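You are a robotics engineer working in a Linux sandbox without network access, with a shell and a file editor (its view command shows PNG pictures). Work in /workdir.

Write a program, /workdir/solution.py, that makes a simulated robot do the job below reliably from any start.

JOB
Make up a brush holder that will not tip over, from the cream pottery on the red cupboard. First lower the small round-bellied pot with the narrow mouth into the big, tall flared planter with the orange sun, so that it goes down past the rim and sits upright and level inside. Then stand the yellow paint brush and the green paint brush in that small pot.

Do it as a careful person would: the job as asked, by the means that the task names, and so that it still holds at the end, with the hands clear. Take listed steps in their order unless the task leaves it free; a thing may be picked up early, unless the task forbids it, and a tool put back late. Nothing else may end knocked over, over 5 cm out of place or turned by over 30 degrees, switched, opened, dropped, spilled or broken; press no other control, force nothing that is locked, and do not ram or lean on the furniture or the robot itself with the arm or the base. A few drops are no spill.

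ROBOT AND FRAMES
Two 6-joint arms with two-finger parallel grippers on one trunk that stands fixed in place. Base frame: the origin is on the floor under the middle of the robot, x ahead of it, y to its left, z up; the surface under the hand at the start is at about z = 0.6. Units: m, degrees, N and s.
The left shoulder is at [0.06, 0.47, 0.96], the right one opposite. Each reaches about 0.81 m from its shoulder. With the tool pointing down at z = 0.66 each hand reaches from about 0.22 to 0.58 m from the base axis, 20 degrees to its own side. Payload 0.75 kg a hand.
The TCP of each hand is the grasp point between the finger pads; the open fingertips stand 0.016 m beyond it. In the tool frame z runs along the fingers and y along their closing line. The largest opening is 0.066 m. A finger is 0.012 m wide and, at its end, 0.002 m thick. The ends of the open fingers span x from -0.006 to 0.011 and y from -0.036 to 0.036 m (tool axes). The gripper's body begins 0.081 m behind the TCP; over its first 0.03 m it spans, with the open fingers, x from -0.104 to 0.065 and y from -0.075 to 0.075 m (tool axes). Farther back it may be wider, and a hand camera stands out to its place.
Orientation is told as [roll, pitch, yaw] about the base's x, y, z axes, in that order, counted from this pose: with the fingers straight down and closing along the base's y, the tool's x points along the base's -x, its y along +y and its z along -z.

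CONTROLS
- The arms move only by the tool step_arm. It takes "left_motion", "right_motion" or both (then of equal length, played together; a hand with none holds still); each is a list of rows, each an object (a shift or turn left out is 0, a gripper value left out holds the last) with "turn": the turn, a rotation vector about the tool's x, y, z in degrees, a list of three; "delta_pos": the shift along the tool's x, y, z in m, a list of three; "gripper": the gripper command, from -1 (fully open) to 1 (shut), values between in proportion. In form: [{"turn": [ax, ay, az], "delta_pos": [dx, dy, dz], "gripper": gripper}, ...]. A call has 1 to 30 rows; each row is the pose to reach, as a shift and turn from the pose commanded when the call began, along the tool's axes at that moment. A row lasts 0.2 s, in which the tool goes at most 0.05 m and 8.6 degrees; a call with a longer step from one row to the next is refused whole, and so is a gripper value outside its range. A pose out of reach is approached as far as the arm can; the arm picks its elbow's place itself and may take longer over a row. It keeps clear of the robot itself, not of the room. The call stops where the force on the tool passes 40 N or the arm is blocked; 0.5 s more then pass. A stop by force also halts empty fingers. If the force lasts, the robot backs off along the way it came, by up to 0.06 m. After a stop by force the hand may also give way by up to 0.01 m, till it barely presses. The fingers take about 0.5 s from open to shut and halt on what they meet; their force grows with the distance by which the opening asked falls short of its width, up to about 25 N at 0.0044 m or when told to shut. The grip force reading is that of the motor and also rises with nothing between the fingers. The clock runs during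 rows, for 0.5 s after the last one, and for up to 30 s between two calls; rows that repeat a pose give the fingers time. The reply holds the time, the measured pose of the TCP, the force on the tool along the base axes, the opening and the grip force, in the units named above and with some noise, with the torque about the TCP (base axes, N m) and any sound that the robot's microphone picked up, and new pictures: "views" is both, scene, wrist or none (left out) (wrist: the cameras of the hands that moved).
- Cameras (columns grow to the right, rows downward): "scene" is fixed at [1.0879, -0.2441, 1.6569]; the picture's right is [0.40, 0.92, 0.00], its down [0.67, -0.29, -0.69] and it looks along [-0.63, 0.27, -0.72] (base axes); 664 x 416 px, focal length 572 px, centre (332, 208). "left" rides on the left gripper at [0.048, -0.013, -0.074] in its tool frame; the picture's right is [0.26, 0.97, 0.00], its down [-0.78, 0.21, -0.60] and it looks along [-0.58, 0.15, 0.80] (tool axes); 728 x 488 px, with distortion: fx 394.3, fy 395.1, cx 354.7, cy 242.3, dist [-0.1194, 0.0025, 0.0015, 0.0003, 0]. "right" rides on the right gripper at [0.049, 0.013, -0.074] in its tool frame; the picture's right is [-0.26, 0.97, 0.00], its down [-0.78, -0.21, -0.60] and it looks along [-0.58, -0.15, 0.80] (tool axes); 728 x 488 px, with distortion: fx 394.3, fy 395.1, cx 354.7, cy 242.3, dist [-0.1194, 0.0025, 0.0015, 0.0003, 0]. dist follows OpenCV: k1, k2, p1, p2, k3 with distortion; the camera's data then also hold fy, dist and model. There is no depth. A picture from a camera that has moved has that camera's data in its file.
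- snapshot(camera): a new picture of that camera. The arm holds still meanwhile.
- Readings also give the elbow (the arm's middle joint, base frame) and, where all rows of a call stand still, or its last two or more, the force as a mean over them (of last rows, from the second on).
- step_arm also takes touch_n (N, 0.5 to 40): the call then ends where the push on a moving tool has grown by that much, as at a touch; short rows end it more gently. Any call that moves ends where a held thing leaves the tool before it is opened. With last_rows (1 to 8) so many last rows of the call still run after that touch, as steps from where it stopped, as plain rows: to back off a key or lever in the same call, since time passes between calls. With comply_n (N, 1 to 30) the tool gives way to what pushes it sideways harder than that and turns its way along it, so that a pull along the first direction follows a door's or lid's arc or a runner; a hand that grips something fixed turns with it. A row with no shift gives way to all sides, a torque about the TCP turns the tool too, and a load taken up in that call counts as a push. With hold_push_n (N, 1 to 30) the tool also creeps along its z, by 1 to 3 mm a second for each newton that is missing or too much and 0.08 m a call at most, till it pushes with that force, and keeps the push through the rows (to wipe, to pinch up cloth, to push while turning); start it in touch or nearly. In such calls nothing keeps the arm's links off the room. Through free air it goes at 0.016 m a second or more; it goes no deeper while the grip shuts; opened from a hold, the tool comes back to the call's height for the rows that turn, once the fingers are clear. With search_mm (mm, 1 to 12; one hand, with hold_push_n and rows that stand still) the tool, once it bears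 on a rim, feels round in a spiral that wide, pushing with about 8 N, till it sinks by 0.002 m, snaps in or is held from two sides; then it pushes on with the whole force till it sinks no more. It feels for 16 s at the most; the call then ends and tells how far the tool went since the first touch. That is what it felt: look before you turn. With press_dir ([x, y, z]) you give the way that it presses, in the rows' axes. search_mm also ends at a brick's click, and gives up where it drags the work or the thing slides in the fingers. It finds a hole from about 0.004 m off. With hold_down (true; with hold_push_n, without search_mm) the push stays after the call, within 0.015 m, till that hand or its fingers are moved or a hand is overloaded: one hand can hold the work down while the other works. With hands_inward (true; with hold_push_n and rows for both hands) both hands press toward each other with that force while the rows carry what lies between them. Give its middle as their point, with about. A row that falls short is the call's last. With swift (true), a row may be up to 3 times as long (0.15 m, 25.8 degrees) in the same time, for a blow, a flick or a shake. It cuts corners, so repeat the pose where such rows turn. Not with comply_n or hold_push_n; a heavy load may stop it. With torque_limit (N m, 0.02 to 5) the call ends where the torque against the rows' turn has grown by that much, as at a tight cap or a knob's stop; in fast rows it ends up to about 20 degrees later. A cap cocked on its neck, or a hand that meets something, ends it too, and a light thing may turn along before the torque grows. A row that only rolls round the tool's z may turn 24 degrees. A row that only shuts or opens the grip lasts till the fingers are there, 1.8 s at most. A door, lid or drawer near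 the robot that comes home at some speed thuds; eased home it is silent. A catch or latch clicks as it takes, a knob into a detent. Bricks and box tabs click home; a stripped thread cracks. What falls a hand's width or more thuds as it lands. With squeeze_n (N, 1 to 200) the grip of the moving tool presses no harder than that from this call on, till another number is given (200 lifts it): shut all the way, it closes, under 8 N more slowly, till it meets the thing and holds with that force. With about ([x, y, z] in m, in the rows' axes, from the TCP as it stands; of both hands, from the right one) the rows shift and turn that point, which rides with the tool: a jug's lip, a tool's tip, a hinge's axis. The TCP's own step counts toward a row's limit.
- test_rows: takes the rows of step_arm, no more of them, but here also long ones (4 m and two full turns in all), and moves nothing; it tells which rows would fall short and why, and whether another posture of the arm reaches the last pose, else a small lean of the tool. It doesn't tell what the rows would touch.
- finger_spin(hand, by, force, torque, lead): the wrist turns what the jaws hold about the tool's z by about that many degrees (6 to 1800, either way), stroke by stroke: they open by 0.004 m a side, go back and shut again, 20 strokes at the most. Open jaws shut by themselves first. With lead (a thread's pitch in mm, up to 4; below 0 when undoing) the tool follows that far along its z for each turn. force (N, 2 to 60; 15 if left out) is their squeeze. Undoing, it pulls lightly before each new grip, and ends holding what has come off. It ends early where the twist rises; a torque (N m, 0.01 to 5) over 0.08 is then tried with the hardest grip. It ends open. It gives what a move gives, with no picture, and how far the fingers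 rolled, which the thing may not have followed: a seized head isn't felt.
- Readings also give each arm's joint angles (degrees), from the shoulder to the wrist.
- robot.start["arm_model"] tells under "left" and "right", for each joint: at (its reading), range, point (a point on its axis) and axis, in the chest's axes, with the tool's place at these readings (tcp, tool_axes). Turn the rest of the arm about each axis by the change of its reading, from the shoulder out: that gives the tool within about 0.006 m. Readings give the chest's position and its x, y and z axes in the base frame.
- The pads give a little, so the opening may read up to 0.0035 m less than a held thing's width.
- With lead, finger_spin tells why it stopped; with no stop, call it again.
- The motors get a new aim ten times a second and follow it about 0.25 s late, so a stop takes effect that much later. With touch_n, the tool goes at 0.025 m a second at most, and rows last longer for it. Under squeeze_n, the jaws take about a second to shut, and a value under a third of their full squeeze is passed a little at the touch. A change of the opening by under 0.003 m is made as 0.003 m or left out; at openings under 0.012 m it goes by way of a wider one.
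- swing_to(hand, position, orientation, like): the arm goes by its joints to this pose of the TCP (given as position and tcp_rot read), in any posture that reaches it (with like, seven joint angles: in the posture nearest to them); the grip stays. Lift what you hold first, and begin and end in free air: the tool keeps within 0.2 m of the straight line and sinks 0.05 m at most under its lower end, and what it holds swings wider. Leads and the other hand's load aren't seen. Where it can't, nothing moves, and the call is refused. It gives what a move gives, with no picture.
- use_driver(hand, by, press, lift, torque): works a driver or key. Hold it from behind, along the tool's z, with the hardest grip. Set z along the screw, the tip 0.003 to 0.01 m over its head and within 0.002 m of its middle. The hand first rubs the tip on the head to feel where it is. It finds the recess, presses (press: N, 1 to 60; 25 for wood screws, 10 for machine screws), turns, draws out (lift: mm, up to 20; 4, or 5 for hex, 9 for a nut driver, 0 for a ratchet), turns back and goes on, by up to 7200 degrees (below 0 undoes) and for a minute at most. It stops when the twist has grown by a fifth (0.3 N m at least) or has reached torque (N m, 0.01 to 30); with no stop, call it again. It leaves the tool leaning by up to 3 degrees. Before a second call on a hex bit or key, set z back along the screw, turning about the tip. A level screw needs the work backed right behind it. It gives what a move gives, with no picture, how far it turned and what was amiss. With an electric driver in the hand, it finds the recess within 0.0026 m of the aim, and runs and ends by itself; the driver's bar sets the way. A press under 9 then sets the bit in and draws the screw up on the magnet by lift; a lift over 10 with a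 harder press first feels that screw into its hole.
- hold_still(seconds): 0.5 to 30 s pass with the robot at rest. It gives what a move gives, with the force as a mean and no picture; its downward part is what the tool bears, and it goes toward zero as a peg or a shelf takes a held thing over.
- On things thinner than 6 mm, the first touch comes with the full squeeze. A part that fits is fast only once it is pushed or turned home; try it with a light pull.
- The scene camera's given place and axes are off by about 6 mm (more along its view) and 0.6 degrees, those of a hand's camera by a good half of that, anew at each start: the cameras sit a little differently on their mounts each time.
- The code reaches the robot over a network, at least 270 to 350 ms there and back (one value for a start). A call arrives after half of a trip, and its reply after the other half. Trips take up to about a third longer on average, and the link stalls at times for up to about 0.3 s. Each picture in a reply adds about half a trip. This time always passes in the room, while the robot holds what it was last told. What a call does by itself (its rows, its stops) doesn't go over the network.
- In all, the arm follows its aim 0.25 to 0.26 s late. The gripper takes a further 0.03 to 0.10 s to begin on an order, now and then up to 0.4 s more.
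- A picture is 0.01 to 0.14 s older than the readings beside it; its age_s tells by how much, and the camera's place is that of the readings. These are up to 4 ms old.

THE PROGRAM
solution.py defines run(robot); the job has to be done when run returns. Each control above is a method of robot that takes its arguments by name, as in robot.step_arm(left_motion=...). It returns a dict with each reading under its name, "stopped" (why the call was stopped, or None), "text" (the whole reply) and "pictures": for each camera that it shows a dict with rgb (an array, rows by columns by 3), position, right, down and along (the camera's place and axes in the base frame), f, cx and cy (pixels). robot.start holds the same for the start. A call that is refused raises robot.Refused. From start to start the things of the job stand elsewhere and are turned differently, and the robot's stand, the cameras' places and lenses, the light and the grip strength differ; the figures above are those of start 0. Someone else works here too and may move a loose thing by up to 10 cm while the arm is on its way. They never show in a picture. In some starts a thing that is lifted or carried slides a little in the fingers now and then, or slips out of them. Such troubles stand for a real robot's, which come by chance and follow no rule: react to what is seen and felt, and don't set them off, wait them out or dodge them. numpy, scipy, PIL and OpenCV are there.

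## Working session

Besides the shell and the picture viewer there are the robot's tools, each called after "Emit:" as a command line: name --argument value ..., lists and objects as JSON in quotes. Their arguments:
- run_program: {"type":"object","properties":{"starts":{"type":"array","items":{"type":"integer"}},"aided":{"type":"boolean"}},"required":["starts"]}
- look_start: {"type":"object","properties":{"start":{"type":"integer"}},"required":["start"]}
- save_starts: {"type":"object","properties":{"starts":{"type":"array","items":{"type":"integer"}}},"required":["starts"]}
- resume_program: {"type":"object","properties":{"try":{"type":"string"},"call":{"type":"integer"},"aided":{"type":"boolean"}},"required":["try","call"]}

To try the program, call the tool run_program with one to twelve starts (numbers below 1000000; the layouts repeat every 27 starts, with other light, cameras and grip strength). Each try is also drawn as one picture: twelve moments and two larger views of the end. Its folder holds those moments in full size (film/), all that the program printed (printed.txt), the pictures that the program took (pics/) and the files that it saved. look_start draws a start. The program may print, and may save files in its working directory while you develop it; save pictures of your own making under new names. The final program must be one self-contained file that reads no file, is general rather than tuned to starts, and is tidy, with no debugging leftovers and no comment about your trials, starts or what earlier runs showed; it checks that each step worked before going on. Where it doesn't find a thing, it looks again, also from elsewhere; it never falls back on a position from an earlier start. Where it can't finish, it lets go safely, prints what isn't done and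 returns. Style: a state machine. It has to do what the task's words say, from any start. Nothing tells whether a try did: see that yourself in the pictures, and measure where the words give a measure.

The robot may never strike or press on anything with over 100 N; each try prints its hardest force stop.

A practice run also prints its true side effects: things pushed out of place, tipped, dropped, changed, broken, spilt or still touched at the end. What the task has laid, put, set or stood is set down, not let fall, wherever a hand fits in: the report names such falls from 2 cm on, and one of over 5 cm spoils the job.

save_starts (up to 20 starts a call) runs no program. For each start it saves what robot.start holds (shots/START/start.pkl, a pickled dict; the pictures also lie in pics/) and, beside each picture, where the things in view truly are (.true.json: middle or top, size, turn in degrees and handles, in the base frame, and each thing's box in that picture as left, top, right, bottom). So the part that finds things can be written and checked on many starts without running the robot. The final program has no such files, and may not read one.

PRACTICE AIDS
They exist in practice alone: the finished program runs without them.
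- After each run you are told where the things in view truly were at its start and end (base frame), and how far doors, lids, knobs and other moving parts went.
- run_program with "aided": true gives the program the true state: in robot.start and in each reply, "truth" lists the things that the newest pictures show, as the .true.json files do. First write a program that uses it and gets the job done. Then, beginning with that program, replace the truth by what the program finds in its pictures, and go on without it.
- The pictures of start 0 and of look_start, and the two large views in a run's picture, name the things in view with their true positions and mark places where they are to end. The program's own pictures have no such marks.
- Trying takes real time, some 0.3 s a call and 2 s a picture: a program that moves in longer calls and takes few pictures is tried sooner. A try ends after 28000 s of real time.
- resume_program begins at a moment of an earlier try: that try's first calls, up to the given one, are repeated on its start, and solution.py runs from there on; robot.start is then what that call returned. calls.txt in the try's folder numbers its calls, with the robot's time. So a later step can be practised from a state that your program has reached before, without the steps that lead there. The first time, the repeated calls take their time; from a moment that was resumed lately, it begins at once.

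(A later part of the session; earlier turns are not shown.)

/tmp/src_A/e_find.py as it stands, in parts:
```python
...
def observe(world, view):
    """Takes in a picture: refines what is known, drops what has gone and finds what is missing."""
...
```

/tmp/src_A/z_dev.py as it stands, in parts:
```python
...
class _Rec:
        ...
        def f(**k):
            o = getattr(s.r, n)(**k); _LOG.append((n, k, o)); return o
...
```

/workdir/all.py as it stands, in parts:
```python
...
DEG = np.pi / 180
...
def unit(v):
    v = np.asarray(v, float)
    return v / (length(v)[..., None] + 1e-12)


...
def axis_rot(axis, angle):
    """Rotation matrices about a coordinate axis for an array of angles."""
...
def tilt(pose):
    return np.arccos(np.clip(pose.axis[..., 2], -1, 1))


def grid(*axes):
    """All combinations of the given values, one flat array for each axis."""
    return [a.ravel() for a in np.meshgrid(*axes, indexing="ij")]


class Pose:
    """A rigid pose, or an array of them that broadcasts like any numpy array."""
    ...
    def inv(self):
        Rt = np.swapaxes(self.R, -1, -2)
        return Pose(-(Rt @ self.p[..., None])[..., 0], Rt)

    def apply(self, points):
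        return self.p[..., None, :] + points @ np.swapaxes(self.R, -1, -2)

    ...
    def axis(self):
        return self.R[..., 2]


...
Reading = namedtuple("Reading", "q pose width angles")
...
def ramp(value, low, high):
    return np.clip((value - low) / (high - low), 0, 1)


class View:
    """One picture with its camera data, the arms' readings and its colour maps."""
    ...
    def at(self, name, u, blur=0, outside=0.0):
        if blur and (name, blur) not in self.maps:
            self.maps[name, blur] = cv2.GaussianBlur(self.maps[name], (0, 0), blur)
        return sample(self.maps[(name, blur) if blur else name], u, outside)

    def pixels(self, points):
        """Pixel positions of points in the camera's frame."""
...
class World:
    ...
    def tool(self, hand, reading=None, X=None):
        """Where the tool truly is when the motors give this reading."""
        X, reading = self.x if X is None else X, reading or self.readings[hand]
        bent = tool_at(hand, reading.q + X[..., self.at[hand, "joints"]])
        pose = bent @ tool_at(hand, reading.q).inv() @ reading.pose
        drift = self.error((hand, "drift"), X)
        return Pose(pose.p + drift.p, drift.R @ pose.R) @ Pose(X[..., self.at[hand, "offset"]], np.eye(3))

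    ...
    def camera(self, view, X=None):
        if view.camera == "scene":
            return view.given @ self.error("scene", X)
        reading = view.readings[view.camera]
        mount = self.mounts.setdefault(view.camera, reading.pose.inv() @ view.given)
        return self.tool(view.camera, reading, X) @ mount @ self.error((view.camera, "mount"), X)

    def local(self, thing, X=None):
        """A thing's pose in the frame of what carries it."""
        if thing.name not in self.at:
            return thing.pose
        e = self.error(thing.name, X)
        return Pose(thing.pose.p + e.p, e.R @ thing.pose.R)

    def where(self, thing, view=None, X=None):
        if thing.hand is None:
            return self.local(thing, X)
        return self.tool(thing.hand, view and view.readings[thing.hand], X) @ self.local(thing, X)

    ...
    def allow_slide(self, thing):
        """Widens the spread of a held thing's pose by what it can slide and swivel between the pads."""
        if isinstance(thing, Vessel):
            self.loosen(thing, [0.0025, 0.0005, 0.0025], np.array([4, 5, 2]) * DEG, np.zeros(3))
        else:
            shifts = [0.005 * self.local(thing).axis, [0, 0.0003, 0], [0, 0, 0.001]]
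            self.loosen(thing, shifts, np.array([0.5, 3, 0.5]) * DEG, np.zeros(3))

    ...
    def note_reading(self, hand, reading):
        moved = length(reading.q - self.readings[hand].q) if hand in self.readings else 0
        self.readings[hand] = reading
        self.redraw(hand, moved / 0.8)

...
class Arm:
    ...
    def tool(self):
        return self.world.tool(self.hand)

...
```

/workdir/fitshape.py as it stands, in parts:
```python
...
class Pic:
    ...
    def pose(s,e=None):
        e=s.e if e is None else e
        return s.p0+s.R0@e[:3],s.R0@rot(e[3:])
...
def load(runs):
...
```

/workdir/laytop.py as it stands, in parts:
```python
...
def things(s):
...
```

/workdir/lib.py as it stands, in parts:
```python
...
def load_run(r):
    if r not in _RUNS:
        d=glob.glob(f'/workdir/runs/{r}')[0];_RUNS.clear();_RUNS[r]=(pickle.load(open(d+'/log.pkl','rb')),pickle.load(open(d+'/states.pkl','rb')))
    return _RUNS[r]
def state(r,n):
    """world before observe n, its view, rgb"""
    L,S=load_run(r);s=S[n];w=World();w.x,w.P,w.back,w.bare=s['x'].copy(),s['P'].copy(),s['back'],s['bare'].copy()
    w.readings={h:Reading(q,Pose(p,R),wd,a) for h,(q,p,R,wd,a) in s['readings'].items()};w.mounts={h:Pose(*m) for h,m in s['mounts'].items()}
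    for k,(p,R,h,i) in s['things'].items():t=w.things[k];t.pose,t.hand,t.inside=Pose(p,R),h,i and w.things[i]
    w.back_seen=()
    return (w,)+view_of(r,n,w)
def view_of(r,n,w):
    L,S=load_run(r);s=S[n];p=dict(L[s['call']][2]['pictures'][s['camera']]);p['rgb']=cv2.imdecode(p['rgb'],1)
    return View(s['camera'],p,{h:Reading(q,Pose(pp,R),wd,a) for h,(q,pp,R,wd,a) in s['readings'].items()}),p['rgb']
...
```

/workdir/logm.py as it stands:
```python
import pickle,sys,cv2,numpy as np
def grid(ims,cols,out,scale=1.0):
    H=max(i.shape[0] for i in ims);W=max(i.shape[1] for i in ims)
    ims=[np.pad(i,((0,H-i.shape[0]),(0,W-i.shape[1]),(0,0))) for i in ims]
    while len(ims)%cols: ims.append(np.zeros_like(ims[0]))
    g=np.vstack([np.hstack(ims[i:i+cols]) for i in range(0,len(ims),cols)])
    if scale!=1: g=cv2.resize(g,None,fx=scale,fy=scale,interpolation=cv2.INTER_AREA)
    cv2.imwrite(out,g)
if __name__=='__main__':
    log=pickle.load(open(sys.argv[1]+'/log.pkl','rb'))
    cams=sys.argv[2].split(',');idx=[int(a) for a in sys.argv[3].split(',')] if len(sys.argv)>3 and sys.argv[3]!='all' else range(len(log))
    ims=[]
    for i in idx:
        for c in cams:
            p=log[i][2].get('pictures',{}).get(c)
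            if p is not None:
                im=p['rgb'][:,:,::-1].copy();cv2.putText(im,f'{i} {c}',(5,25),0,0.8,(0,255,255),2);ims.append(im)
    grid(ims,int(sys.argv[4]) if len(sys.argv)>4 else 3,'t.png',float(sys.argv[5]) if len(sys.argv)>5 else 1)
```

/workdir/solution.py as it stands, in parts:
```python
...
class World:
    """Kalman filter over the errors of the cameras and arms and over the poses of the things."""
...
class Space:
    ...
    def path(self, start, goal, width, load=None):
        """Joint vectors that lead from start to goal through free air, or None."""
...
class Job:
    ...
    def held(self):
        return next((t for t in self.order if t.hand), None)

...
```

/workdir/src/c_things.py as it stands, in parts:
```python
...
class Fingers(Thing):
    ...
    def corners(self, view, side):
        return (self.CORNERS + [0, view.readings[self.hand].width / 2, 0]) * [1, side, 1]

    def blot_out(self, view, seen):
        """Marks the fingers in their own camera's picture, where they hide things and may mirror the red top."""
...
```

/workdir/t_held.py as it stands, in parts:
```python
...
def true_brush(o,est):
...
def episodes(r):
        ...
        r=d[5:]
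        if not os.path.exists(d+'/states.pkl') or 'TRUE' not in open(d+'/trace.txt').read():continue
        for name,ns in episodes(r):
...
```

```bash
cd /workdir && grep -n "plan\|SETBACK\|^lift\|^carry\|^lower\|^grasp\|^release" runs/054_start702/trace.txt | cut -c1-110 | sed -n 1,70p | awk '{printf "%s | ", $0} NR%4==0{print ""}'; echo; python3 t_held.py '054*'; grep -n "gre\*" runs/054_start702/trace.txt | tail -14 | cut -c1-200
```

```text
17:  plan left pot g0 spin0 cost2.9 None | 23:grasp pot t=28 w 34.0 66.0 | 27:lift pot t=35 w 5.3 66.0 | 32:carry pot t=39 w 4.4 66.0 | 
37:lower pot t=46 w 4.4 66.0 | 48:release pot t=59 w 4.4 66.0 | 68:  plan right yellow s141 p25 spin0 cost0.7 None | 75:grasp yellow t=94 w 66.0 32.0 | 
80:lift yellow t=102 w 66.0 6.9 | 85:carry yellow t=105 w 66.0 6.9 | 87:SETBACK the right arm stopped in row 6 (right hand): the held thing left the tool; the commanded pose is no | 104:  plan right yellow s141 p25 spin0 cost0.5 None | 
111:grasp yellow t=138 w 66.0 31.1 | 116:lift yellow t=146 w 66.0 6.9 | 121:carry yellow t=149 w 66.0 6.9 | 127:lower yellow t=165 w 66.0 6.7 | 
133:SETBACK the right arm stopped in row 8 (right hand): the held thing left the tool; the commanded pose is n | 151:   locate yel@[303,207,710]t73y-169 planter 3 [111  90  90] | 153:  plan left yellow s139 p15 spin0 cost0.4 None | 159:grasp yellow t=200 w 32.0 34.0 | 
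163:lift yellow t=207 w 7.1 34.0 | 168:carry yellow t=210 w 7.1 34.0 | 174:lower yellow t=224 w 7.1 34.0 | 184:release yellow t=233 w 7.1 34.0 | 
198:  plan left green s105 p-15f spin0 cost4.7 [280.   77.9 604. ] | 205:grasp green t=255 w 32.0 34.0 | 210:lift green t=262 w 6.9 34.0 | 215:carry green t=265 w 6.9 34.0 | 
220:lower green t=274 w 6.9 34.0 | 225:release green t=279 w 6.9 34.0 | 231:  plan right green s141 p25 spin0 cost1.2 None | 238:grasp green t=295 w 17.7 31.1 | 
243:lift green t=303 w 17.7 6.9 | 248:carry green t=306 w 17.7 6.9 | 254:lower green t=321 w 17.7 6.9 | 263:release green t=329 w 17.7 6.9 | 

054_start702 yel 36 26/26(4) 29/44(-7) 31/44(-8) <<<
054_start702 yel 51 13/13(-1) 13/14(8) 13/15(9) 13/14(9) 
054_start702 gre 76 28/25(3) 27/26(-0) 26/26(-1) 27/26(1) 
054_start729 yel 25 26/26(6) 31/30(5) 31/31(5) 31/31(4) 
054_start729 gre 50 26/26(6) 25/26(8) 25/26(8) 25/26(9) 
054_start756 yel 28 26/26(3) 25/25(4) 24/25(6) 25/24(7) 
054_start756 gre 53 25/25(8) 25/22(5) 24/21(7) 24/22(8) 
20 pitch err mean -0.9 rms 4.7 p90 4.6 max 15.7 slide mean 4.3 sd 4.9
212:  v66 s pot@[348,178,607]t3 pla[346,183,600] yel@[371,168,689]t35y-15 gre*[531,214,641]t83y-57 pot34/47 pla42/57 yel7/7 gre17/18
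213:  v67 l pot@[348,178,607]t3 pla[346,183,600] yel@[371,168,689]t35y-15 gre*[532,214,641]t84y-57 gre7/8
217:  v68 s pot@[348,178,607]t3 pla[346,183,600] yel@[371,168,689]t36y-16 gre*[324,-1,637]t90y-60 pot20/47 pla23/57 yel7/7 gre4/18
218:  v69 l pot@[348,178,607]t3 pla[346,183,600] yel@[371,168,689]t36y-16 gre*[324,-1,637]t90y-60 gre7/7
223:  v70 l pot@[348,178,607]t3 pla[346,183,600] yel@[371,168,689]t36y-16 gre*[326,-2,605]t90y-60 gre7/7
245:  v76 s pot@[348,178,607]t3 pla[346,184,600] yel@[371,168,689]t36y-16 gre*[328,-5,637]t88y-61 pot20/47 pla24/57 yel7/7 gre6/18
246:  v77 r pot@[348,178,607]t3 pla[346,183,600] yel@[371,168,689]t36y-16 gre*[326,-3,637]t87y-61 pla6/109 gre1/1
250:  v78 s pot@[348,178,608]t3 pla[346,183,600] yel@[371,168,689]t36y-16 gre*[318,169,828]t22y-166 pot35/47 pla37/57 yel7/7 gre7/18
251:  v79 r pot@[348,178,607]t3 pla[346,184,600] yel@[371,168,689]t35y-15 gre*[319,166,830]t22y-166 pot15/48 pla20/135 yel5/16 gre1/1
256:  v80 s pot@[348,178,607]t3 pla[346,184,600] yel@[371,168,689]t35y-15 gre*[317,174,790]t22y-166 pot18/46 pla37/57 yel7/7 gre6/18
257:  v81 r pot@[348,178,607]t3 pla[347,184,600] yel@[371,168,689]t35y-15 gre*[318,172,791]t22y-168 pot18/48 pla18/140 yel2/16 gre1/1
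260:  v82 s pot@[348,178,607]t3 pla[346,184,600] yel@[371,168,689]t35y-15 gre*[320,187,700]t22y-161 pot14/45 pla23/57 yel6/7 gre4/11
261:  v83 r pot@[348,179,607]t3 pla[347,184,600] yel@[371,168,689]t35y-15 gre*[322,185,699]t22y-163 pot6/48 pla24/118 yel0/15 gre1/1
```

```bash
cd /workdir && cp old/final_v10.py solution.py
cat > mk_held.py <<'E'
"""collects held-brush looks of aided runs into held.pkl: world state before the look, pictures, truth"""
from t_held import *
out=[]
for d in sorted(glob.glob('runs/*')):
    r=d[5:]
    if not os.path.exists(d+'/states.pkl') or not os.path.exists(d+'/trace.txt') or 'TRUE' not in open(d+'/trace.txt').read():continue
    try:
        L,S=load_run(r)
        if len(S[0]['x'])!=len(World().x):continue
        for name,ns in episodes(r):out.append((r,name,ns))
    except Exception as e:print(r,repr(e)[:50])
pickle.dump(out,open('held_eps.pkl','wb'));import collections;print(collections.Counter(o[0][:3] for o in out))
E
OMP_NUM_THREADS=1 python3 mk_held.py
```

```text
Counter({'049': 26, '024': 20, '014': 17, '054': 11, '013': 8, '023': 8, '047': 8})
```

```bash
cd /workdir && cat > mk_held2.py <<'E'
"""replays every held-brush episode with the present filter and stores each look (world after it, views, true local pose)"""
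from t_held import *
import copy
def pack(w):return dict(x=w.x.copy(),P=w.P.copy(),back=w.back,readings={h:(r.q,r.pose.p,r.pose.R,r.width,r.angles) for h,r in w.readings.items()},mounts={h:(m.p,m.R) for h,m in w.mounts.items()},things={n:(t.pose.p,t.pose.R,t.hand,t.inside and t.inside.name) for n,t in w.things.items() if t.known})
part=int(sys.argv[1]);looks=[]
eps=pickle.load(open('held_eps.pkl','rb'));runs=sorted({e[0] for e in eps})[part::2]
for r,name,ns in eps:
    if r not in runs:continue
    try:
        L,S=load_run(r);w,_,_=state(r,ns[0]);t=w.things[name];pics={}
        for n in ns:
            s=S[n]
            for h,(q,p,R,wd,a) in s['readings'].items():w.note_reading(h,Reading(q,Pose(p,R),wd,a))
            if n==ns[0] or s['call']!=S[n-1]['call']:
                if n!=ns[0]:w.allow_slide(t)
                before=pack(w);pics={}
            v,rgb=view_of(r,n,w);observe(w,v);pics[s['camera']]=L[s['call']][2]['pictures'][s['camera']]
            if v.camera=='scene':continue
            T=true_brush(L[s['call']][2],w.where(t))
            if T is not None:looks.append(dict(run=r,n=n,name=name,before=before,after=pack(w),pics=dict(pics),true=T))
    except Exception as e:print(r,name,'ERR',repr(e)[:80])
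pickle.dump(looks,open(f'held_looks{part}.pkl','wb'));print(len(looks))
E
export OMP_NUM_THREADS=1 OPENBLAS_NUM_THREADS=1; python3 mk_held2.py 0 & python3 mk_held2.py 1; wait; sed -n '/^def blot_out_arms/,/^def observe/p' src/e_find.py; sed -n '/^class Fingers/,/^def /p' src/c_things.py
```

```text
145
157
def blot_out_arms(world, view):
    """Keeps the arms, which may mirror the red top, from being taken for bare top."""
    into = world.camera(view).inv()
    for hand, reading in view.readings.items():
        centres, radii = arm_spheres(hand, reading.q + world.x[world.at[hand, "joints"]], reading.width + 0.018)
        ahead = into.apply(centres)
        drawn = (ahead[:, 2] > radii) & (np.arange(len(radii)) >= FINGER_SPHERES // 2)
        for u, size in zip(view.pixels(ahead[drawn]), 1.2 * view.f[0] * radii[drawn] / ahead[drawn, 2]):
            cv2.circle(view.maps["bare"], (round(u[0]), round(u[1])), round(size), 0, -1)


def observe(world, view):
class Fingers(Thing):
    """A hand's own fingers, whose edges tell how its camera sits on the mount."""

    CORNERS = np.array([[13.7, 15.6, -14], [7.6, 0.4, 18], [-2.1, 0, 16.8], [-12.9, 2.9, -14]]) / 1000
    SIDES = (np.linspace(0.35, 0.95, 10), np.linspace(0.25, 0.75, 5), np.linspace(0.08, 0.95, 12))

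    def __init__(self, hand):
        super().__init__(hand + " fingers")
        self.hand, self.pose = hand, Pose(np.zeros(3), np.eye(3))

    def corners(self, view, side):
        return (self.CORNERS + [0, view.readings[self.hand].width / 2, 0]) * [1, side, 1]

    def blot_out(self, view, seen):
        """Marks the fingers in their own camera's picture, where they hide things and may mirror the red top."""
        clear = np.ones(view.size[::-1], "u1")
        for side in (-1, 1):
            u = view.pixels(seen.apply(self.corners(view, side)))
            u[[0, 3]] += 8 * (u[[0, 3]] - u[[1, 2]])
            cv2.fillPoly(clear, [np.round(u).astype("i4")], 0)
        for name in ("red", "bare", "ground"):
            view.maps[name] *= clear
        view.maps["from fingers"] = cv2.distanceTransform(clear, cv2.DIST_L2, 5)

    def features(self, view, seen, waves):
        def edge(at, _):
            return np.minimum((at("shade", 1.5) - at("shade", -1.5)) / 3, 1.5) * (at("shade", -2) < 8)

        def rough(at, _):
            return np.clip(at("shade", 1.5) - at("shade", -1.5), -2, 3) / 3

        points, normals = [], []
        for side in (-1, 1):
            corners = self.corners(view, side)
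            for a, b, t in zip(corners, corners[1:], self.SIDES):
                points.append(a + t[:, None] * (b - a))
                along = unit(view.pixels(seen.apply(points[-1] + 0.01 * (b - a))) - view.pixels(seen.apply(points[-1])))
                normals.append(along[:, ::-1] * [-side, side])
        return [Feature(np.vstack(points), None, np.vstack(normals), edge, rough)]


def make_things():
```

```bash
cd /workdir && cat > x_held.py <<'E'
from lib import *
import os
def unpack(s):
    w=World();w.x,w.P,w.back=s['x'].copy(),s['P'].copy(),s['back'];w.back_seen=()
    w.readings={h:Reading(q,Pose(p,R),wd,a) for h,(q,p,R,wd,a) in s['readings'].items()};w.mounts={h:Pose(*m) for h,m in s['mounts'].items()}
    for k,(p,R,h,i) in s['things'].items():t=w.things[k];t.pose,t.hand,t.inside=Pose(p,R),h,i and w.things[i]
    return w
def looks():return pickle.load(open('held_looks0.pkl','rb'))+pickle.load(open('held_looks1.pkl','rb'))
def views_of(k,w):
    out=[]
    for c,p in k['pics'].items():
        p=dict(p);p['rgb']=cv2.imdecode(p['rgb'],1) if p['rgb'].ndim!=3 else p['rgb'];v=View(c,p,w.readings);v.rgb=p['rgb'];v.fitted=w.camera(v);out.append(v)
        if c!='scene':f=w.fingers[c];f.blot_out(v,w.camera(v).inv()@w.where(f,v))
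    return out
def pitch(ax):return np.degrees(np.arctan2(-ax[...,2],abs(ax[...,0])))
def true_local(k,w,t):
    c,ax=k['true'];T=w.tool(t.hand).inv();return T.apply((c-.09*ax)[None])[0],T.R@ax
if __name__=='__main__':
    K=looks();rows=[]
    for i,k in enumerate(K):
        w=unpack(k['after']);t=w.things[k['name']];L=w.local(t);f,ax=true_local(k,w,t)
        s=(np.array([.003,0,.013])-f)@ax;g=f+s*ax
        rows.append((i,pitch(L.axis),pitch(ax),np.degrees(tilt(w.where(t))),1e3*s,*(1e3*g),np.degrees(np.arcsin(ax[1])),np.degrees(np.arcsin(L.axis[1])),1e3*(L.p+s*L.axis)[1]))
    R=np.array(rows);up=R[:,3]<50;print(up.sum(),'upright');print('grip pt true mean',R[:,5:8].mean(0),'sd',R[:,5:8].std(0),'yaw true sd',R[:,8].std(),'yaw est sd',R[:,9].std(),'y est sd',R[:,10].std())
    for r in R[np.abs(R[:,1]-R[:,2])>5]:print(K[int(r[0])]['run'],K[int(r[0])]['n'],r.round(0))
E
python3 x_held.py
```

```text
164 upright
grip pt true mean [ 2.91   1.463 12.265] sd [0.982 4.46  2.947] yaw true sd 1.743020903546355 yaw est sd 0.4482506636446796 y est sd 0.4356623875932848
014_start34 55 [177.  23.  15.  82. 138.   3.   0.  11.  -1.   1.  -1.]
023_start53 91 [189.  -2.   4.  96. 137.   3.   0.  13.  -1.  -0.   0.]
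024_start54 43 [198.  18.  23.  23. 138.   3.   6.  14.   2.   1.  -0.]
024_start54 78 [204.  29.  21.  15. 137.   5.   3.  17.   0.   1.  -1.]
024_start54 80 [205.  29.  23.  16. 137.   4.   4.  16.   0.   0.  -1.]
024_start54 82 [206.  30.  22.  16. 138.   4.   4.  17.   0.   1.  -2.]
054_start702 39 [278.  29.  44.  23. 142.   9.   5.  19.   1.  -1.   1.]
054_start702 41 [279.  31.  44.  23. 142.   8.   6.  19.   2.  -2.   1.]
```

```bash
cd /workdir && cat > x_held2.py <<'E'
from x_held import *
PINCH=np.array([.003,0,.013])
def candidates(L):
    """local poses: swivel about the pinch, slide along the axis, shift across"""
    turn,slide,deep=grid(np.arange(-30,31,2)*DEG,np.arange(-.018,.0181,.002),np.arange(-.008,.0081,.002))
    R=axis_rot(1,turn)@L.R;s=(PINCH-L.p)@L.axis
    across=np.cross(R[...,2],[0,1,0])
    mid=(L.p+s*L.axis)
    return Pose(mid+deep[:,None]*across-(s+slide)[:,None]*R[...,2],R),np.c_[turn,slide,deep]
S_LINE=np.linspace(.008,.120,15)
WIN=np.array([.001,.003,.005,.008])
def held_scores(w,v,b,poses,parts=False):
    s=np.r_[S_LINE,WIN,-WIN,b.HANDLE-WIN,b.HANDLE+WIN,b.LENGTH-WIN,b.LENGTH+WIN,np.linspace(.158,.170,4)]
    seen=v.fitted.inv()@poses
    near=unit(seen.inv().p*[1,1,0])
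    r=np.interp(s,[0,.10,.129,.160,.18],[.0023,.0042,.0038,.0035,.0008])
    ahead=seen.p[:,None]+s[:,None]*seen.axis[:,None]+r[:,None]*(seen.R@near[...,None])[:,None,:,0]
    u=v.pixels(ahead);at=v.across(u,unit(u[:,14:15]-u[:,:1])[...,::-1]*[1,-1])
    half=r*v.f[0]/np.maximum(ahead[...,2],.03);aside=2+1.7*half
    core=at(b.name,0)
    handle=ramp(core-np.maximum(at(b.name,aside),at(b.name,-aside)),.015,.08)*ramp(core,.35,.5)
    dark=at('shade',0)
    brist=ramp(np.minimum(at('shade',aside),at('shade',-aside))-dark,.5,1.5)
    line=handle[:,:15].sum(1)/15
    foot=(handle[:,15:19].mean(1)-handle[:,19:23].mean(1))
    neck=(handle[:,23:27].mean(1)-handle[:,27:31].mean(1))
    tip=(brist[:,31:35].mean(1)-brist[:,35:39].mean(1))
    tuft=brist[:,39:].mean(1)
    P=np.stack([line,foot,neck,tip,tuft],1)
    return P if parts else P@WEIGHT
WEIGHT=np.array([1.5,.5,.5,.5,.3])
def search(w,views,t):
    L=w.local(t);C,D=candidates(L);poses=w.tool(t.hand)@C
    return C,D,[held_scores(w,v,t,poses,True) for v in views]
if __name__=='__main__':
    K=looks();part=int(sys.argv[1]);out={}
    for i,k in list(enumerate(K))[part::2]:
        w=unpack(k['after']);t=w.things[k['name']];V=views_of(k,w);t0=time.time()
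        C,D,sc=search(w,V,t);f,ax=true_local(k,w,t)
        out[i]=dict(sc=[s.astype('f2') for s in sc],cams=[v.camera for v in V],pitch=pitch(C.axis).astype('f4'),D=D.astype('f4'),foot=C.p.astype('f4'),tp=pitch(ax),tf=f,ep=pitch(w.local(t).axis),ef=w.local(t).p,tilt=np.degrees(tilt(w.where(t))),run=k['run'],n=k['n'],dt=time.time()-t0)
    pickle.dump(out,open(f'/tmp/hs{part}.pkl','wb'))
E
cat > x_held3.py <<'E'
import pickle,numpy as np,sys
np.set_printoptions(suppress=True,linewidth=200,precision=2)
O={**pickle.load(open('/tmp/hs0.pkl','rb')),**pickle.load(open('/tmp/hs1.pkl','rb'))}
W=np.array(eval(sys.argv[1]) if len(sys.argv)>1 else [1.5,.5,.5,.5,.3])
print('time',np.mean([o['dt'] for o in O.values()]))
for mode in('both','wrist','scene'):
  for up in(1,0):
    E=[]
    for i,o in sorted(O.items()):
        if (o['tilt']<50)!=up:continue
        sc=[s.astype('f4')@W for s,c in zip(o['sc'],o['cams']) if mode=='both' or (c=='scene')==(mode=='scene')]
        if not sc:continue
        sc=sum(sc);b=sc.argmax();near=(np.abs(o['D'][:,0])<np.radians(4.1))
        top=sc>sc[b]-.1;p=o['pitch'][top].mean()
        E.append((p-o['tp'],o['ep']-o['tp'],sc[b]-sc[near].max(),i,o['pitch'][top].std()))
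    E=np.array(E);print(mode,'up' if up else 'flat',len(E),'search mean %.1f rms %.1f p90 %.1f | ekf rms %.1f'%(E[:,0].mean(),np.sqrt((E[:,0]**2).mean()),np.percentile(abs(E[:,0]),90),np.sqrt((E[:,1]**2).mean())),'top gains',[(int(e[3]),round(e[2],2),int(e[0]),int(e[1])) for e in E[np.argsort(-E[:,2])[:7]].tolist()])
E
export OMP_NUM_THREADS=1 OPENBLAS_NUM_THREADS=1; python3 x_held2.py 0 & python3 x_held2.py 1; wait; python3 x_held3.py
```

```text
time 0.124389523701952
both up 164 search mean -0.8 rms 2.3 p90 3.3 | ekf rms 2.5 top gains [(198, 0.68, 3, -5), (197, 0.43, 3, -2), (278, 0.42, -5, -15), (178, 0.33, -10, 0), (206, 0.16, 2, 8), (231, 0.1, -8, -2), (279, 0.04, -4, -12)]
both flat 138 search mean -0.4 rms 5.5 p90 7.4 | ekf rms 1.7 top gains [(160, 0.35, -30, -1), (260, 0.2, 12, 0), (106, 0.16, -25, 0), (61, 0.15, 5, -2), (247, 0.11, -16, 0), (151, 0.11, -10, -3), (286, 0.11, -12, 0)]
wrist up 164 search mean -1.2 rms 4.2 p90 6.4 | ekf rms 2.5 top gains [(198, 0.59, 4, -5), (206, 0.46, 0, 8), (81, 0.38, -14, 0), (301, 0.3, 12, 2), (197, 0.27, 3, -2), (80, 0.25, -14, 0), (213, 0.19, 6, -1)]
wrist flat 138 search mean -1.4 rms 6.2 p90 10.4 | ekf rms 1.7 top gains [(189, 0.27, 1, -5), (245, 0.19, -21, 0), (284, 0.17, -17, -1), (151, 0.14, -14, -3), (79, 0.14, -8, 0), (114, 0.12, 10, 2), (246, 0.11, -19, 0)]
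scene up 164 search mean -0.2 rms 6.0 p90 8.8 | ekf rms 2.5 top gains [(213, 0.41, -25, -1), (78, 0.4, -25, -1), (240, 0.34, 31, 4), (179, 0.28, 14, 0), (278, 0.27, -3, -15), (193, 0.19, -10, -1), (216, 0.18, 9, 0)]
scene flat 117 search mean 0.5 rms 7.1 p90 8.9 | ekf rms 1.7 top gains [(260, 0.8, 22, 0), (160, 0.56, -29, -1), (158, 0.2, -7, 0), (176, 0.19, -16, -1), (94, 0.19, -7, 2), (194, 0.18, 23, -3), (295, 0.16, 19, 0)]
```

```bash
cd /workdir && cat > x_held4.py <<'E'
from x_held2 import *
K=looks();ims=[]
for i in map(int,sys.argv[1:]):
    k=K[i];w=unpack(k['after']);t=w.things[k['name']];V=views_of(k,w);C,D,sc=search(w,V,t);tot=sum(s@WEIGHT for s in sc);b=tot.argmax();f,ax=true_local(k,w,t);T=w.tool(t.hand)
    print(i,k['run'],k['n'],'true %.0f ekf %.0f search %.0f'%(pitch(ax),pitch(w.local(t).axis),pitch(C.axis[b])),(D[b]*[57.3,1e3,1e3]).round(0),*[s[b].round(2) for s in sc])
    ps=np.round(D[:,0]/DEG);print('   ',' '.join('%d:%.2f'%(pitch(C.axis[ps==p][0]),tot[ps==p].max()) for p in np.unique(ps)[3:-3:2]))
    col=[]
    for v in V:
        im=(255*(v.rgb[:,:,::-1]/255.)**.6).astype('u1');s=np.array([0,.129,.18])[:,None]
        U=[v.pixels(v.fitted.inv().apply(T.apply(p+s*a))) for p,a in((f,ax),(w.local(t).p,w.local(t).axis),(C.p[b],C.axis[b]))]
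        c=np.mean(U,(0,1));z=3 if v.camera=='scene' else 1.05;M=np.array([[z,0,190-z*c[0]],[0,z,210-z*c[1]]]);im=cv2.warpAffine(im,M,(380,420),flags=cv2.INTER_CUBIC)
        for u,cc in zip(U,((255,255,255),(0,0,255),(255,255,0))):
            for p in u*z+M[:,2]:cv2.circle(im,tuple(int(round(x)) for x in p),4,cc,1,cv2.LINE_AA)
        cv2.putText(im,str(i),(4,20),0,.6,(0,255,255),2);col.append(im)
    ims.append(np.vstack(col+[0*col[0]]*(2-len(col))))
cv2.imwrite('t.png',np.hstack(ims))
E
python3 x_held4.py 278 279 178 231 198
```

```text
278 054_start702 39 true 44 ekf 29 search 39 [ 10. -16.  -2.] [0.5  0.86 0.   0.2  0.75] [0.08 0.   0.88 0.   0.25]
    4:1.20 8:1.30 12:1.31 16:1.51 20:1.67 24:1.70 28:1.58 32:1.72 36:2.06 40:2.10 44:1.64 48:1.28 52:0.86
279 054_start702 41 true 44 ekf 31 search 39 [ 8. -4.  2.] [0.6  0.48 0.   0.18 0.37] [0.03 0.   1.   0.   0.75]
    7:1.10 11:1.14 15:1.25 19:1.36 23:1.50 27:1.64 31:1.69 35:2.07 39:2.11 43:1.81 47:1.29 51:0.81 55:0.58
178 014_start34 57 true 17 ekf 17 search 7 [-10.  -2.   4.] [0.   0.   0.   0.91 0.02] [0.13 0.   1.   0.56 1.  ]
    -6:1.34 -2:1.44 1:1.56 5:1.68 9:1.67 13:1.39 17:1.41 21:1.28 25:1.26 29:0.85 33:0.81 37:0.75 41:0.78
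231 049_start474 30 true 7 ekf 4 search -2 [-6. -2.  4.] [0.79 0.   0.32 0.67 0.2 ] [0.07 0.   0.68 0.75 1.  ]
    -19:1.36 -15:1.55 -11:2.24 -7:2.41 -3:2.79 0:2.76 4:2.62 8:2.33 12:2.21 16:1.97 20:2.02 24:1.69 28:1.50
198 024_start54 43 true 23 ekf 18 search 28 [10. -2.  4.] [0.   0.   0.   0.87 1.  ] [1.   0.76 0.53 1.   1.  ]
    -6:1.25 -2:1.28 1:1.29 5:1.49 9:1.68 13:1.81 17:2.25 21:3.00 25:3.68 29:3.60 33:3.05 37:2.36 41:1.95
```

View /workdir/t.png

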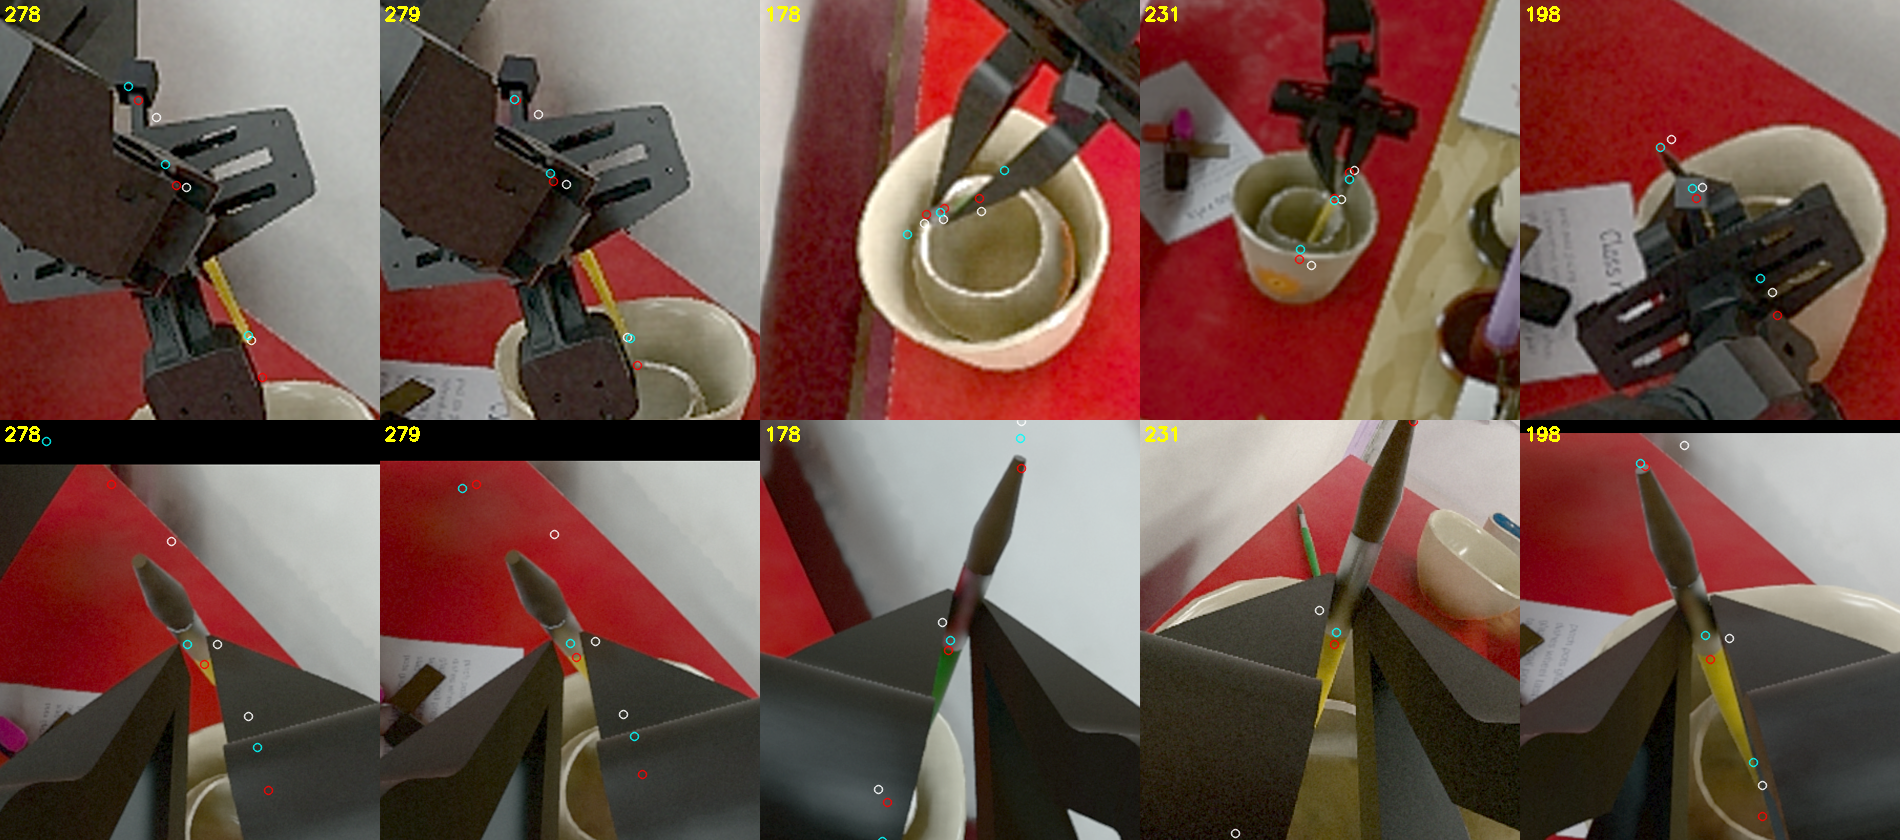

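```bash
cd /workdir && python3 - <<'E'
s=open('x_held2.py').read()
a=s.index('def candidates');b=s.index('def search')
s=s[:a]+'''def candidates(L):
    turn,s,deep=grid(np.arange(-30,31,2)*DEG,(PINCH-L.p)@L.axis+np.arange(-.018,.0181,.002),np.arange(-.008,.0081,.002))
    flat=np.arctan2(L.axis[0],L.axis[2])
    R=axis_rot(1,turn+flat)
    return Pose(PINCH+deep[:,None]*R[...,0]-s[:,None]*R[...,2],R),np.c_[turn,s-(PINCH-L.p)@L.axis,deep]
S_LINE=np.linspace(.008,.120,15)
WIN=np.array([.001,.0025,.004,.007])
LAT=float(os.environ.get('LAT',.001))
def held_scores(w,v,b,poses,parts=False):
    s=np.r_[S_LINE,WIN,-WIN,b.HANDLE-WIN,b.HANDLE+WIN,b.LENGTH-WIN,b.LENGTH+WIN,np.linspace(.158,.170,4)]
    seen=v.fitted.inv()@poses
    near=unit(seen.inv().p*[1,1,0])
    r=np.interp(s,[0,.10,.129,.160,.18],[.0023,.0042,.0038,.0035,.001])
    lift=r*np.where(s>.15,-1*(s>.171),np.where(s>.06,1,0))
    ahead=seen.p[:,None]+s[:,None]*seen.axis[:,None]+lift[:,None]*(seen.R@near[...,None])[:,None,:,0]
    u=v.pixels(ahead);at=v.across(u,unit(u[:,14:15]-u[:,:1])[...,::-1]*[1,-1])
    scale=v.f[0]/np.maximum(ahead[...,2],.03);aside=2+1.7*r*scale+LAT*scale
    core=np.max([at(b.name,k*LAT*scale) for k in(-1,0,1)],0)
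    handle=ramp(core-np.maximum(at(b.name,aside),at(b.name,-aside)),.015,.08)*ramp(core,.35,.5)
    dark=np.min([at('shade',k*LAT*scale) for k in(-1,0,1)],0)
    brist=ramp(np.minimum(at('shade',aside),at('shade',-aside))-dark,.5,1.5)*(v.camera!='scene')
    line=handle[:,:15].sum(1)/15
    foot=(handle[:,15:19].mean(1)-handle[:,19:23].mean(1))
    neck=(handle[:,23:27].mean(1)-handle[:,27:31].mean(1))
    tip=(brist[:,31:35].mean(1)-brist[:,35:39].mean(1))
    tuft=brist[:,39:].mean(1)
    P=np.stack([line,foot,neck,tip,tuft],1)
    return P if parts else P@WEIGHT
WEIGHT=np.array([1.5,.5,.5,.5,.3])
'''+s[b:]
open('x_held2.py','w').write(s)
E
export OMP_NUM_THREADS=1 OPENBLAS_NUM_THREADS=1; python3 x_held2.py 0 & python3 x_held2.py 1; wait; python3 x_held3.py; python3 x_held4.py 278 279 178 231 198
```

```text
time 0.1917927659899983
both up 164 search mean -0.8 rms 3.3 p90 4.8 | ekf rms 2.5 top gains [(279, 0.76, 1, -12), (145, 0.74, 10, -1), (278, 0.67, 0, -15), (301, 0.28, 10, 2), (60, 0.2, 7, 0), (28, 0.12, 6, -1), (123, 0.09, 7, 1)]
both flat 138 search mean -1.2 rms 7.7 p90 11.8 | ekf rms 1.7 top gains [(260, 0.43, 22, 0), (2, 0.33, 21, -3), (137, 0.33, -28, 0), (138, 0.3, -29, 0), (286, 0.28, -21, 0), (176, 0.22, 17, -1), (108, 0.22, -24, 0)]
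wrist up 164 search mean -0.6 rms 5.1 p90 6.8 | ekf rms 2.5 top gains [(145, 0.73, 10, -1), (301, 0.67, 10, 2), (279, 0.47, 4, -12), (278, 0.38, 4, -15), (18, 0.28, 10, 0), (81, 0.24, -11, 0), (230, 0.21, -32, -4)]
wrist flat 138 search mean -3.0 rms 9.4 p90 18.7 | ekf rms 1.7 top gains [(136, 0.46, -30, 0), (284, 0.36, -24, -1), (245, 0.34, -24, 0), (137, 0.33, -28, 0), (138, 0.3, -29, 0), (286, 0.28, -21, 0), (189, 0.25, 0, -5)]
scene up 164 search mean 0.2 rms 6.6 p90 5.4 | ekf rms 2.5 top gains [(206, 1.35, 34, 8), (204, 1.3, 29, 7), (205, 1.06, 24, 6), (213, 0.46, -29, -1), (279, 0.45, 5, -12), (278, 0.37, 4, -15), (231, 0.35, -12, -2)]
scene flat 117 search mean 1.7 rms 6.9 p90 8.4 | ekf rms 1.7 top gains [(260, 1.01, 22, 0), (19, 0.91, 18, 0), (114, 0.46, -10, 2), (13, 0.35, 26, -2), (295, 0.32, 24, 0), (161, 0.29, 20, 0), (72, 0.25, 28, 0)]
278 054_start702 39 true 44 ekf 29 search 45 [16. 12. -8.] [0.6  0.94 0.   0.   0.  ] [0.07 0.   0.35 0.94 1.  ]
    4:0.66 8:0.77 12:0.86 16:0.96 20:1.06 24:1.18 28:1.58 32:1.53 36:1.77 40:2.24 44:2.42 48:2.14 52:1.70
279 054_start702 41 true 44 ekf 31 search 45 [14. 14. -8.] [0.67 0.76 0.   0.   0.  ] [0.07 0.   0.25 0.99 1.  ]
    7:0.79 11:0.76 15:0.74 19:0.76 23:0.94 27:1.08 31:1.31 35:1.63 39:2.02 43:2.27 47:2.21 51:1.91 55:1.44
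178 014_start34 57 true 17 ekf 17 search 23 [ 6. -2.  0.] [0. 0. 0. 0. 0.] [0.2 0.  1.  1.  1. ]
    -6:1.10 -2:1.14 1:1.37 5:1.50 9:1.50 13:1.52 17:1.53 21:1.50 25:1.47 29:1.32 33:1.19 37:1.01 41:0.86
231 049_start474 30 true 7 ekf 4 search -2 [-6. -2.  0.] [0.87 0.   0.63 0.   0.  ] [0.08 0.   0.47 0.75 1.  ]
    -19:1.30 -15:1.70 -11:2.07 -7:2.35 -3:2.62 0:2.59 4:2.46 8:2.39 12:2.35 16:2.30 20:2.13 24:1.62 28:1.34
198 024_start54 43 true 23 ekf 18 search 20 [ 2.  4. -8.] [0. 0. 0. 0. 0.] [0.83 0.   0.95 0.93 1.  ]
    -6:1.14 -2:1.25 1:1.37 5:1.60 9:1.92 13:2.06 17:2.37 21:2.44 25:2.48 29:2.27 33:2.15 37:1.64 41:1.32
```

```bash
cd /workdir && python3 x_held4.py 145 301 60 260 206
```

```text
145 049_start620 117 true 17 ekf 15 search 27 [ 12. -12.   4.] [0.31 0.   0.   0.   0.  ] [1.   0.64 1.   1.   1.  ]
    -9:1.52 -5:1.70 -1:1.96 2:2.31 6:2.43 10:2.57 14:2.72 18:2.85 22:3.06 26:3.58 30:3.01 34:2.34 38:1.80
301 054_start756 60 true 22 ekf 24 search 32 [ 8. -8. -2.] [0.4 0.  0.6 0.  0. ] [1.   0.86 1.   1.   1.  ]
    0:1.37 4:1.77 8:1.97 12:2.31 16:2.68 20:3.30 24:3.73 28:3.85 32:4.13 36:3.56 40:2.80 44:2.15 48:1.98
60 024_start55 45 true 12 ekf 12 search 20 [ 8. -8.  6.] [0.25 0.   0.78 0.   0.  ] [0.96 0.32 1.   0.   0.  ]
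    -12:1.51 -8:1.68 -4:1.84 0:2.00 3:2.04 7:2.27 11:2.55 15:2.67 19:2.87 23:2.69 27:2.25 31:2.06 35:1.79
260 049_start617 49 true 14 ekf 14 search 36 [22.  2.  0.] [1.   0.59 0.59 0.   0.  ] [0.13 0.   0.88 0.64 1.  ]
    -10:1.99 -6:2.12 -2:2.32 1:2.46 5:2.73 9:2.91 13:2.77 17:2.76 21:2.89 25:2.91 29:3.05 33:3.14 37:3.24
206 024_start54 82 true 22 ekf 30 search 26 [ -4. -10.   2.] [0.25 0.   0.91 0.   0.  ] [1.   0.49 0.5  1.   1.  ]
    6:2.29 10:2.73 14:2.97 18:3.17 22:3.38 26:3.61 30:3.16 34:2.72 38:2.31 42:2.29 46:2.27 50:2.41 54:2.29
```

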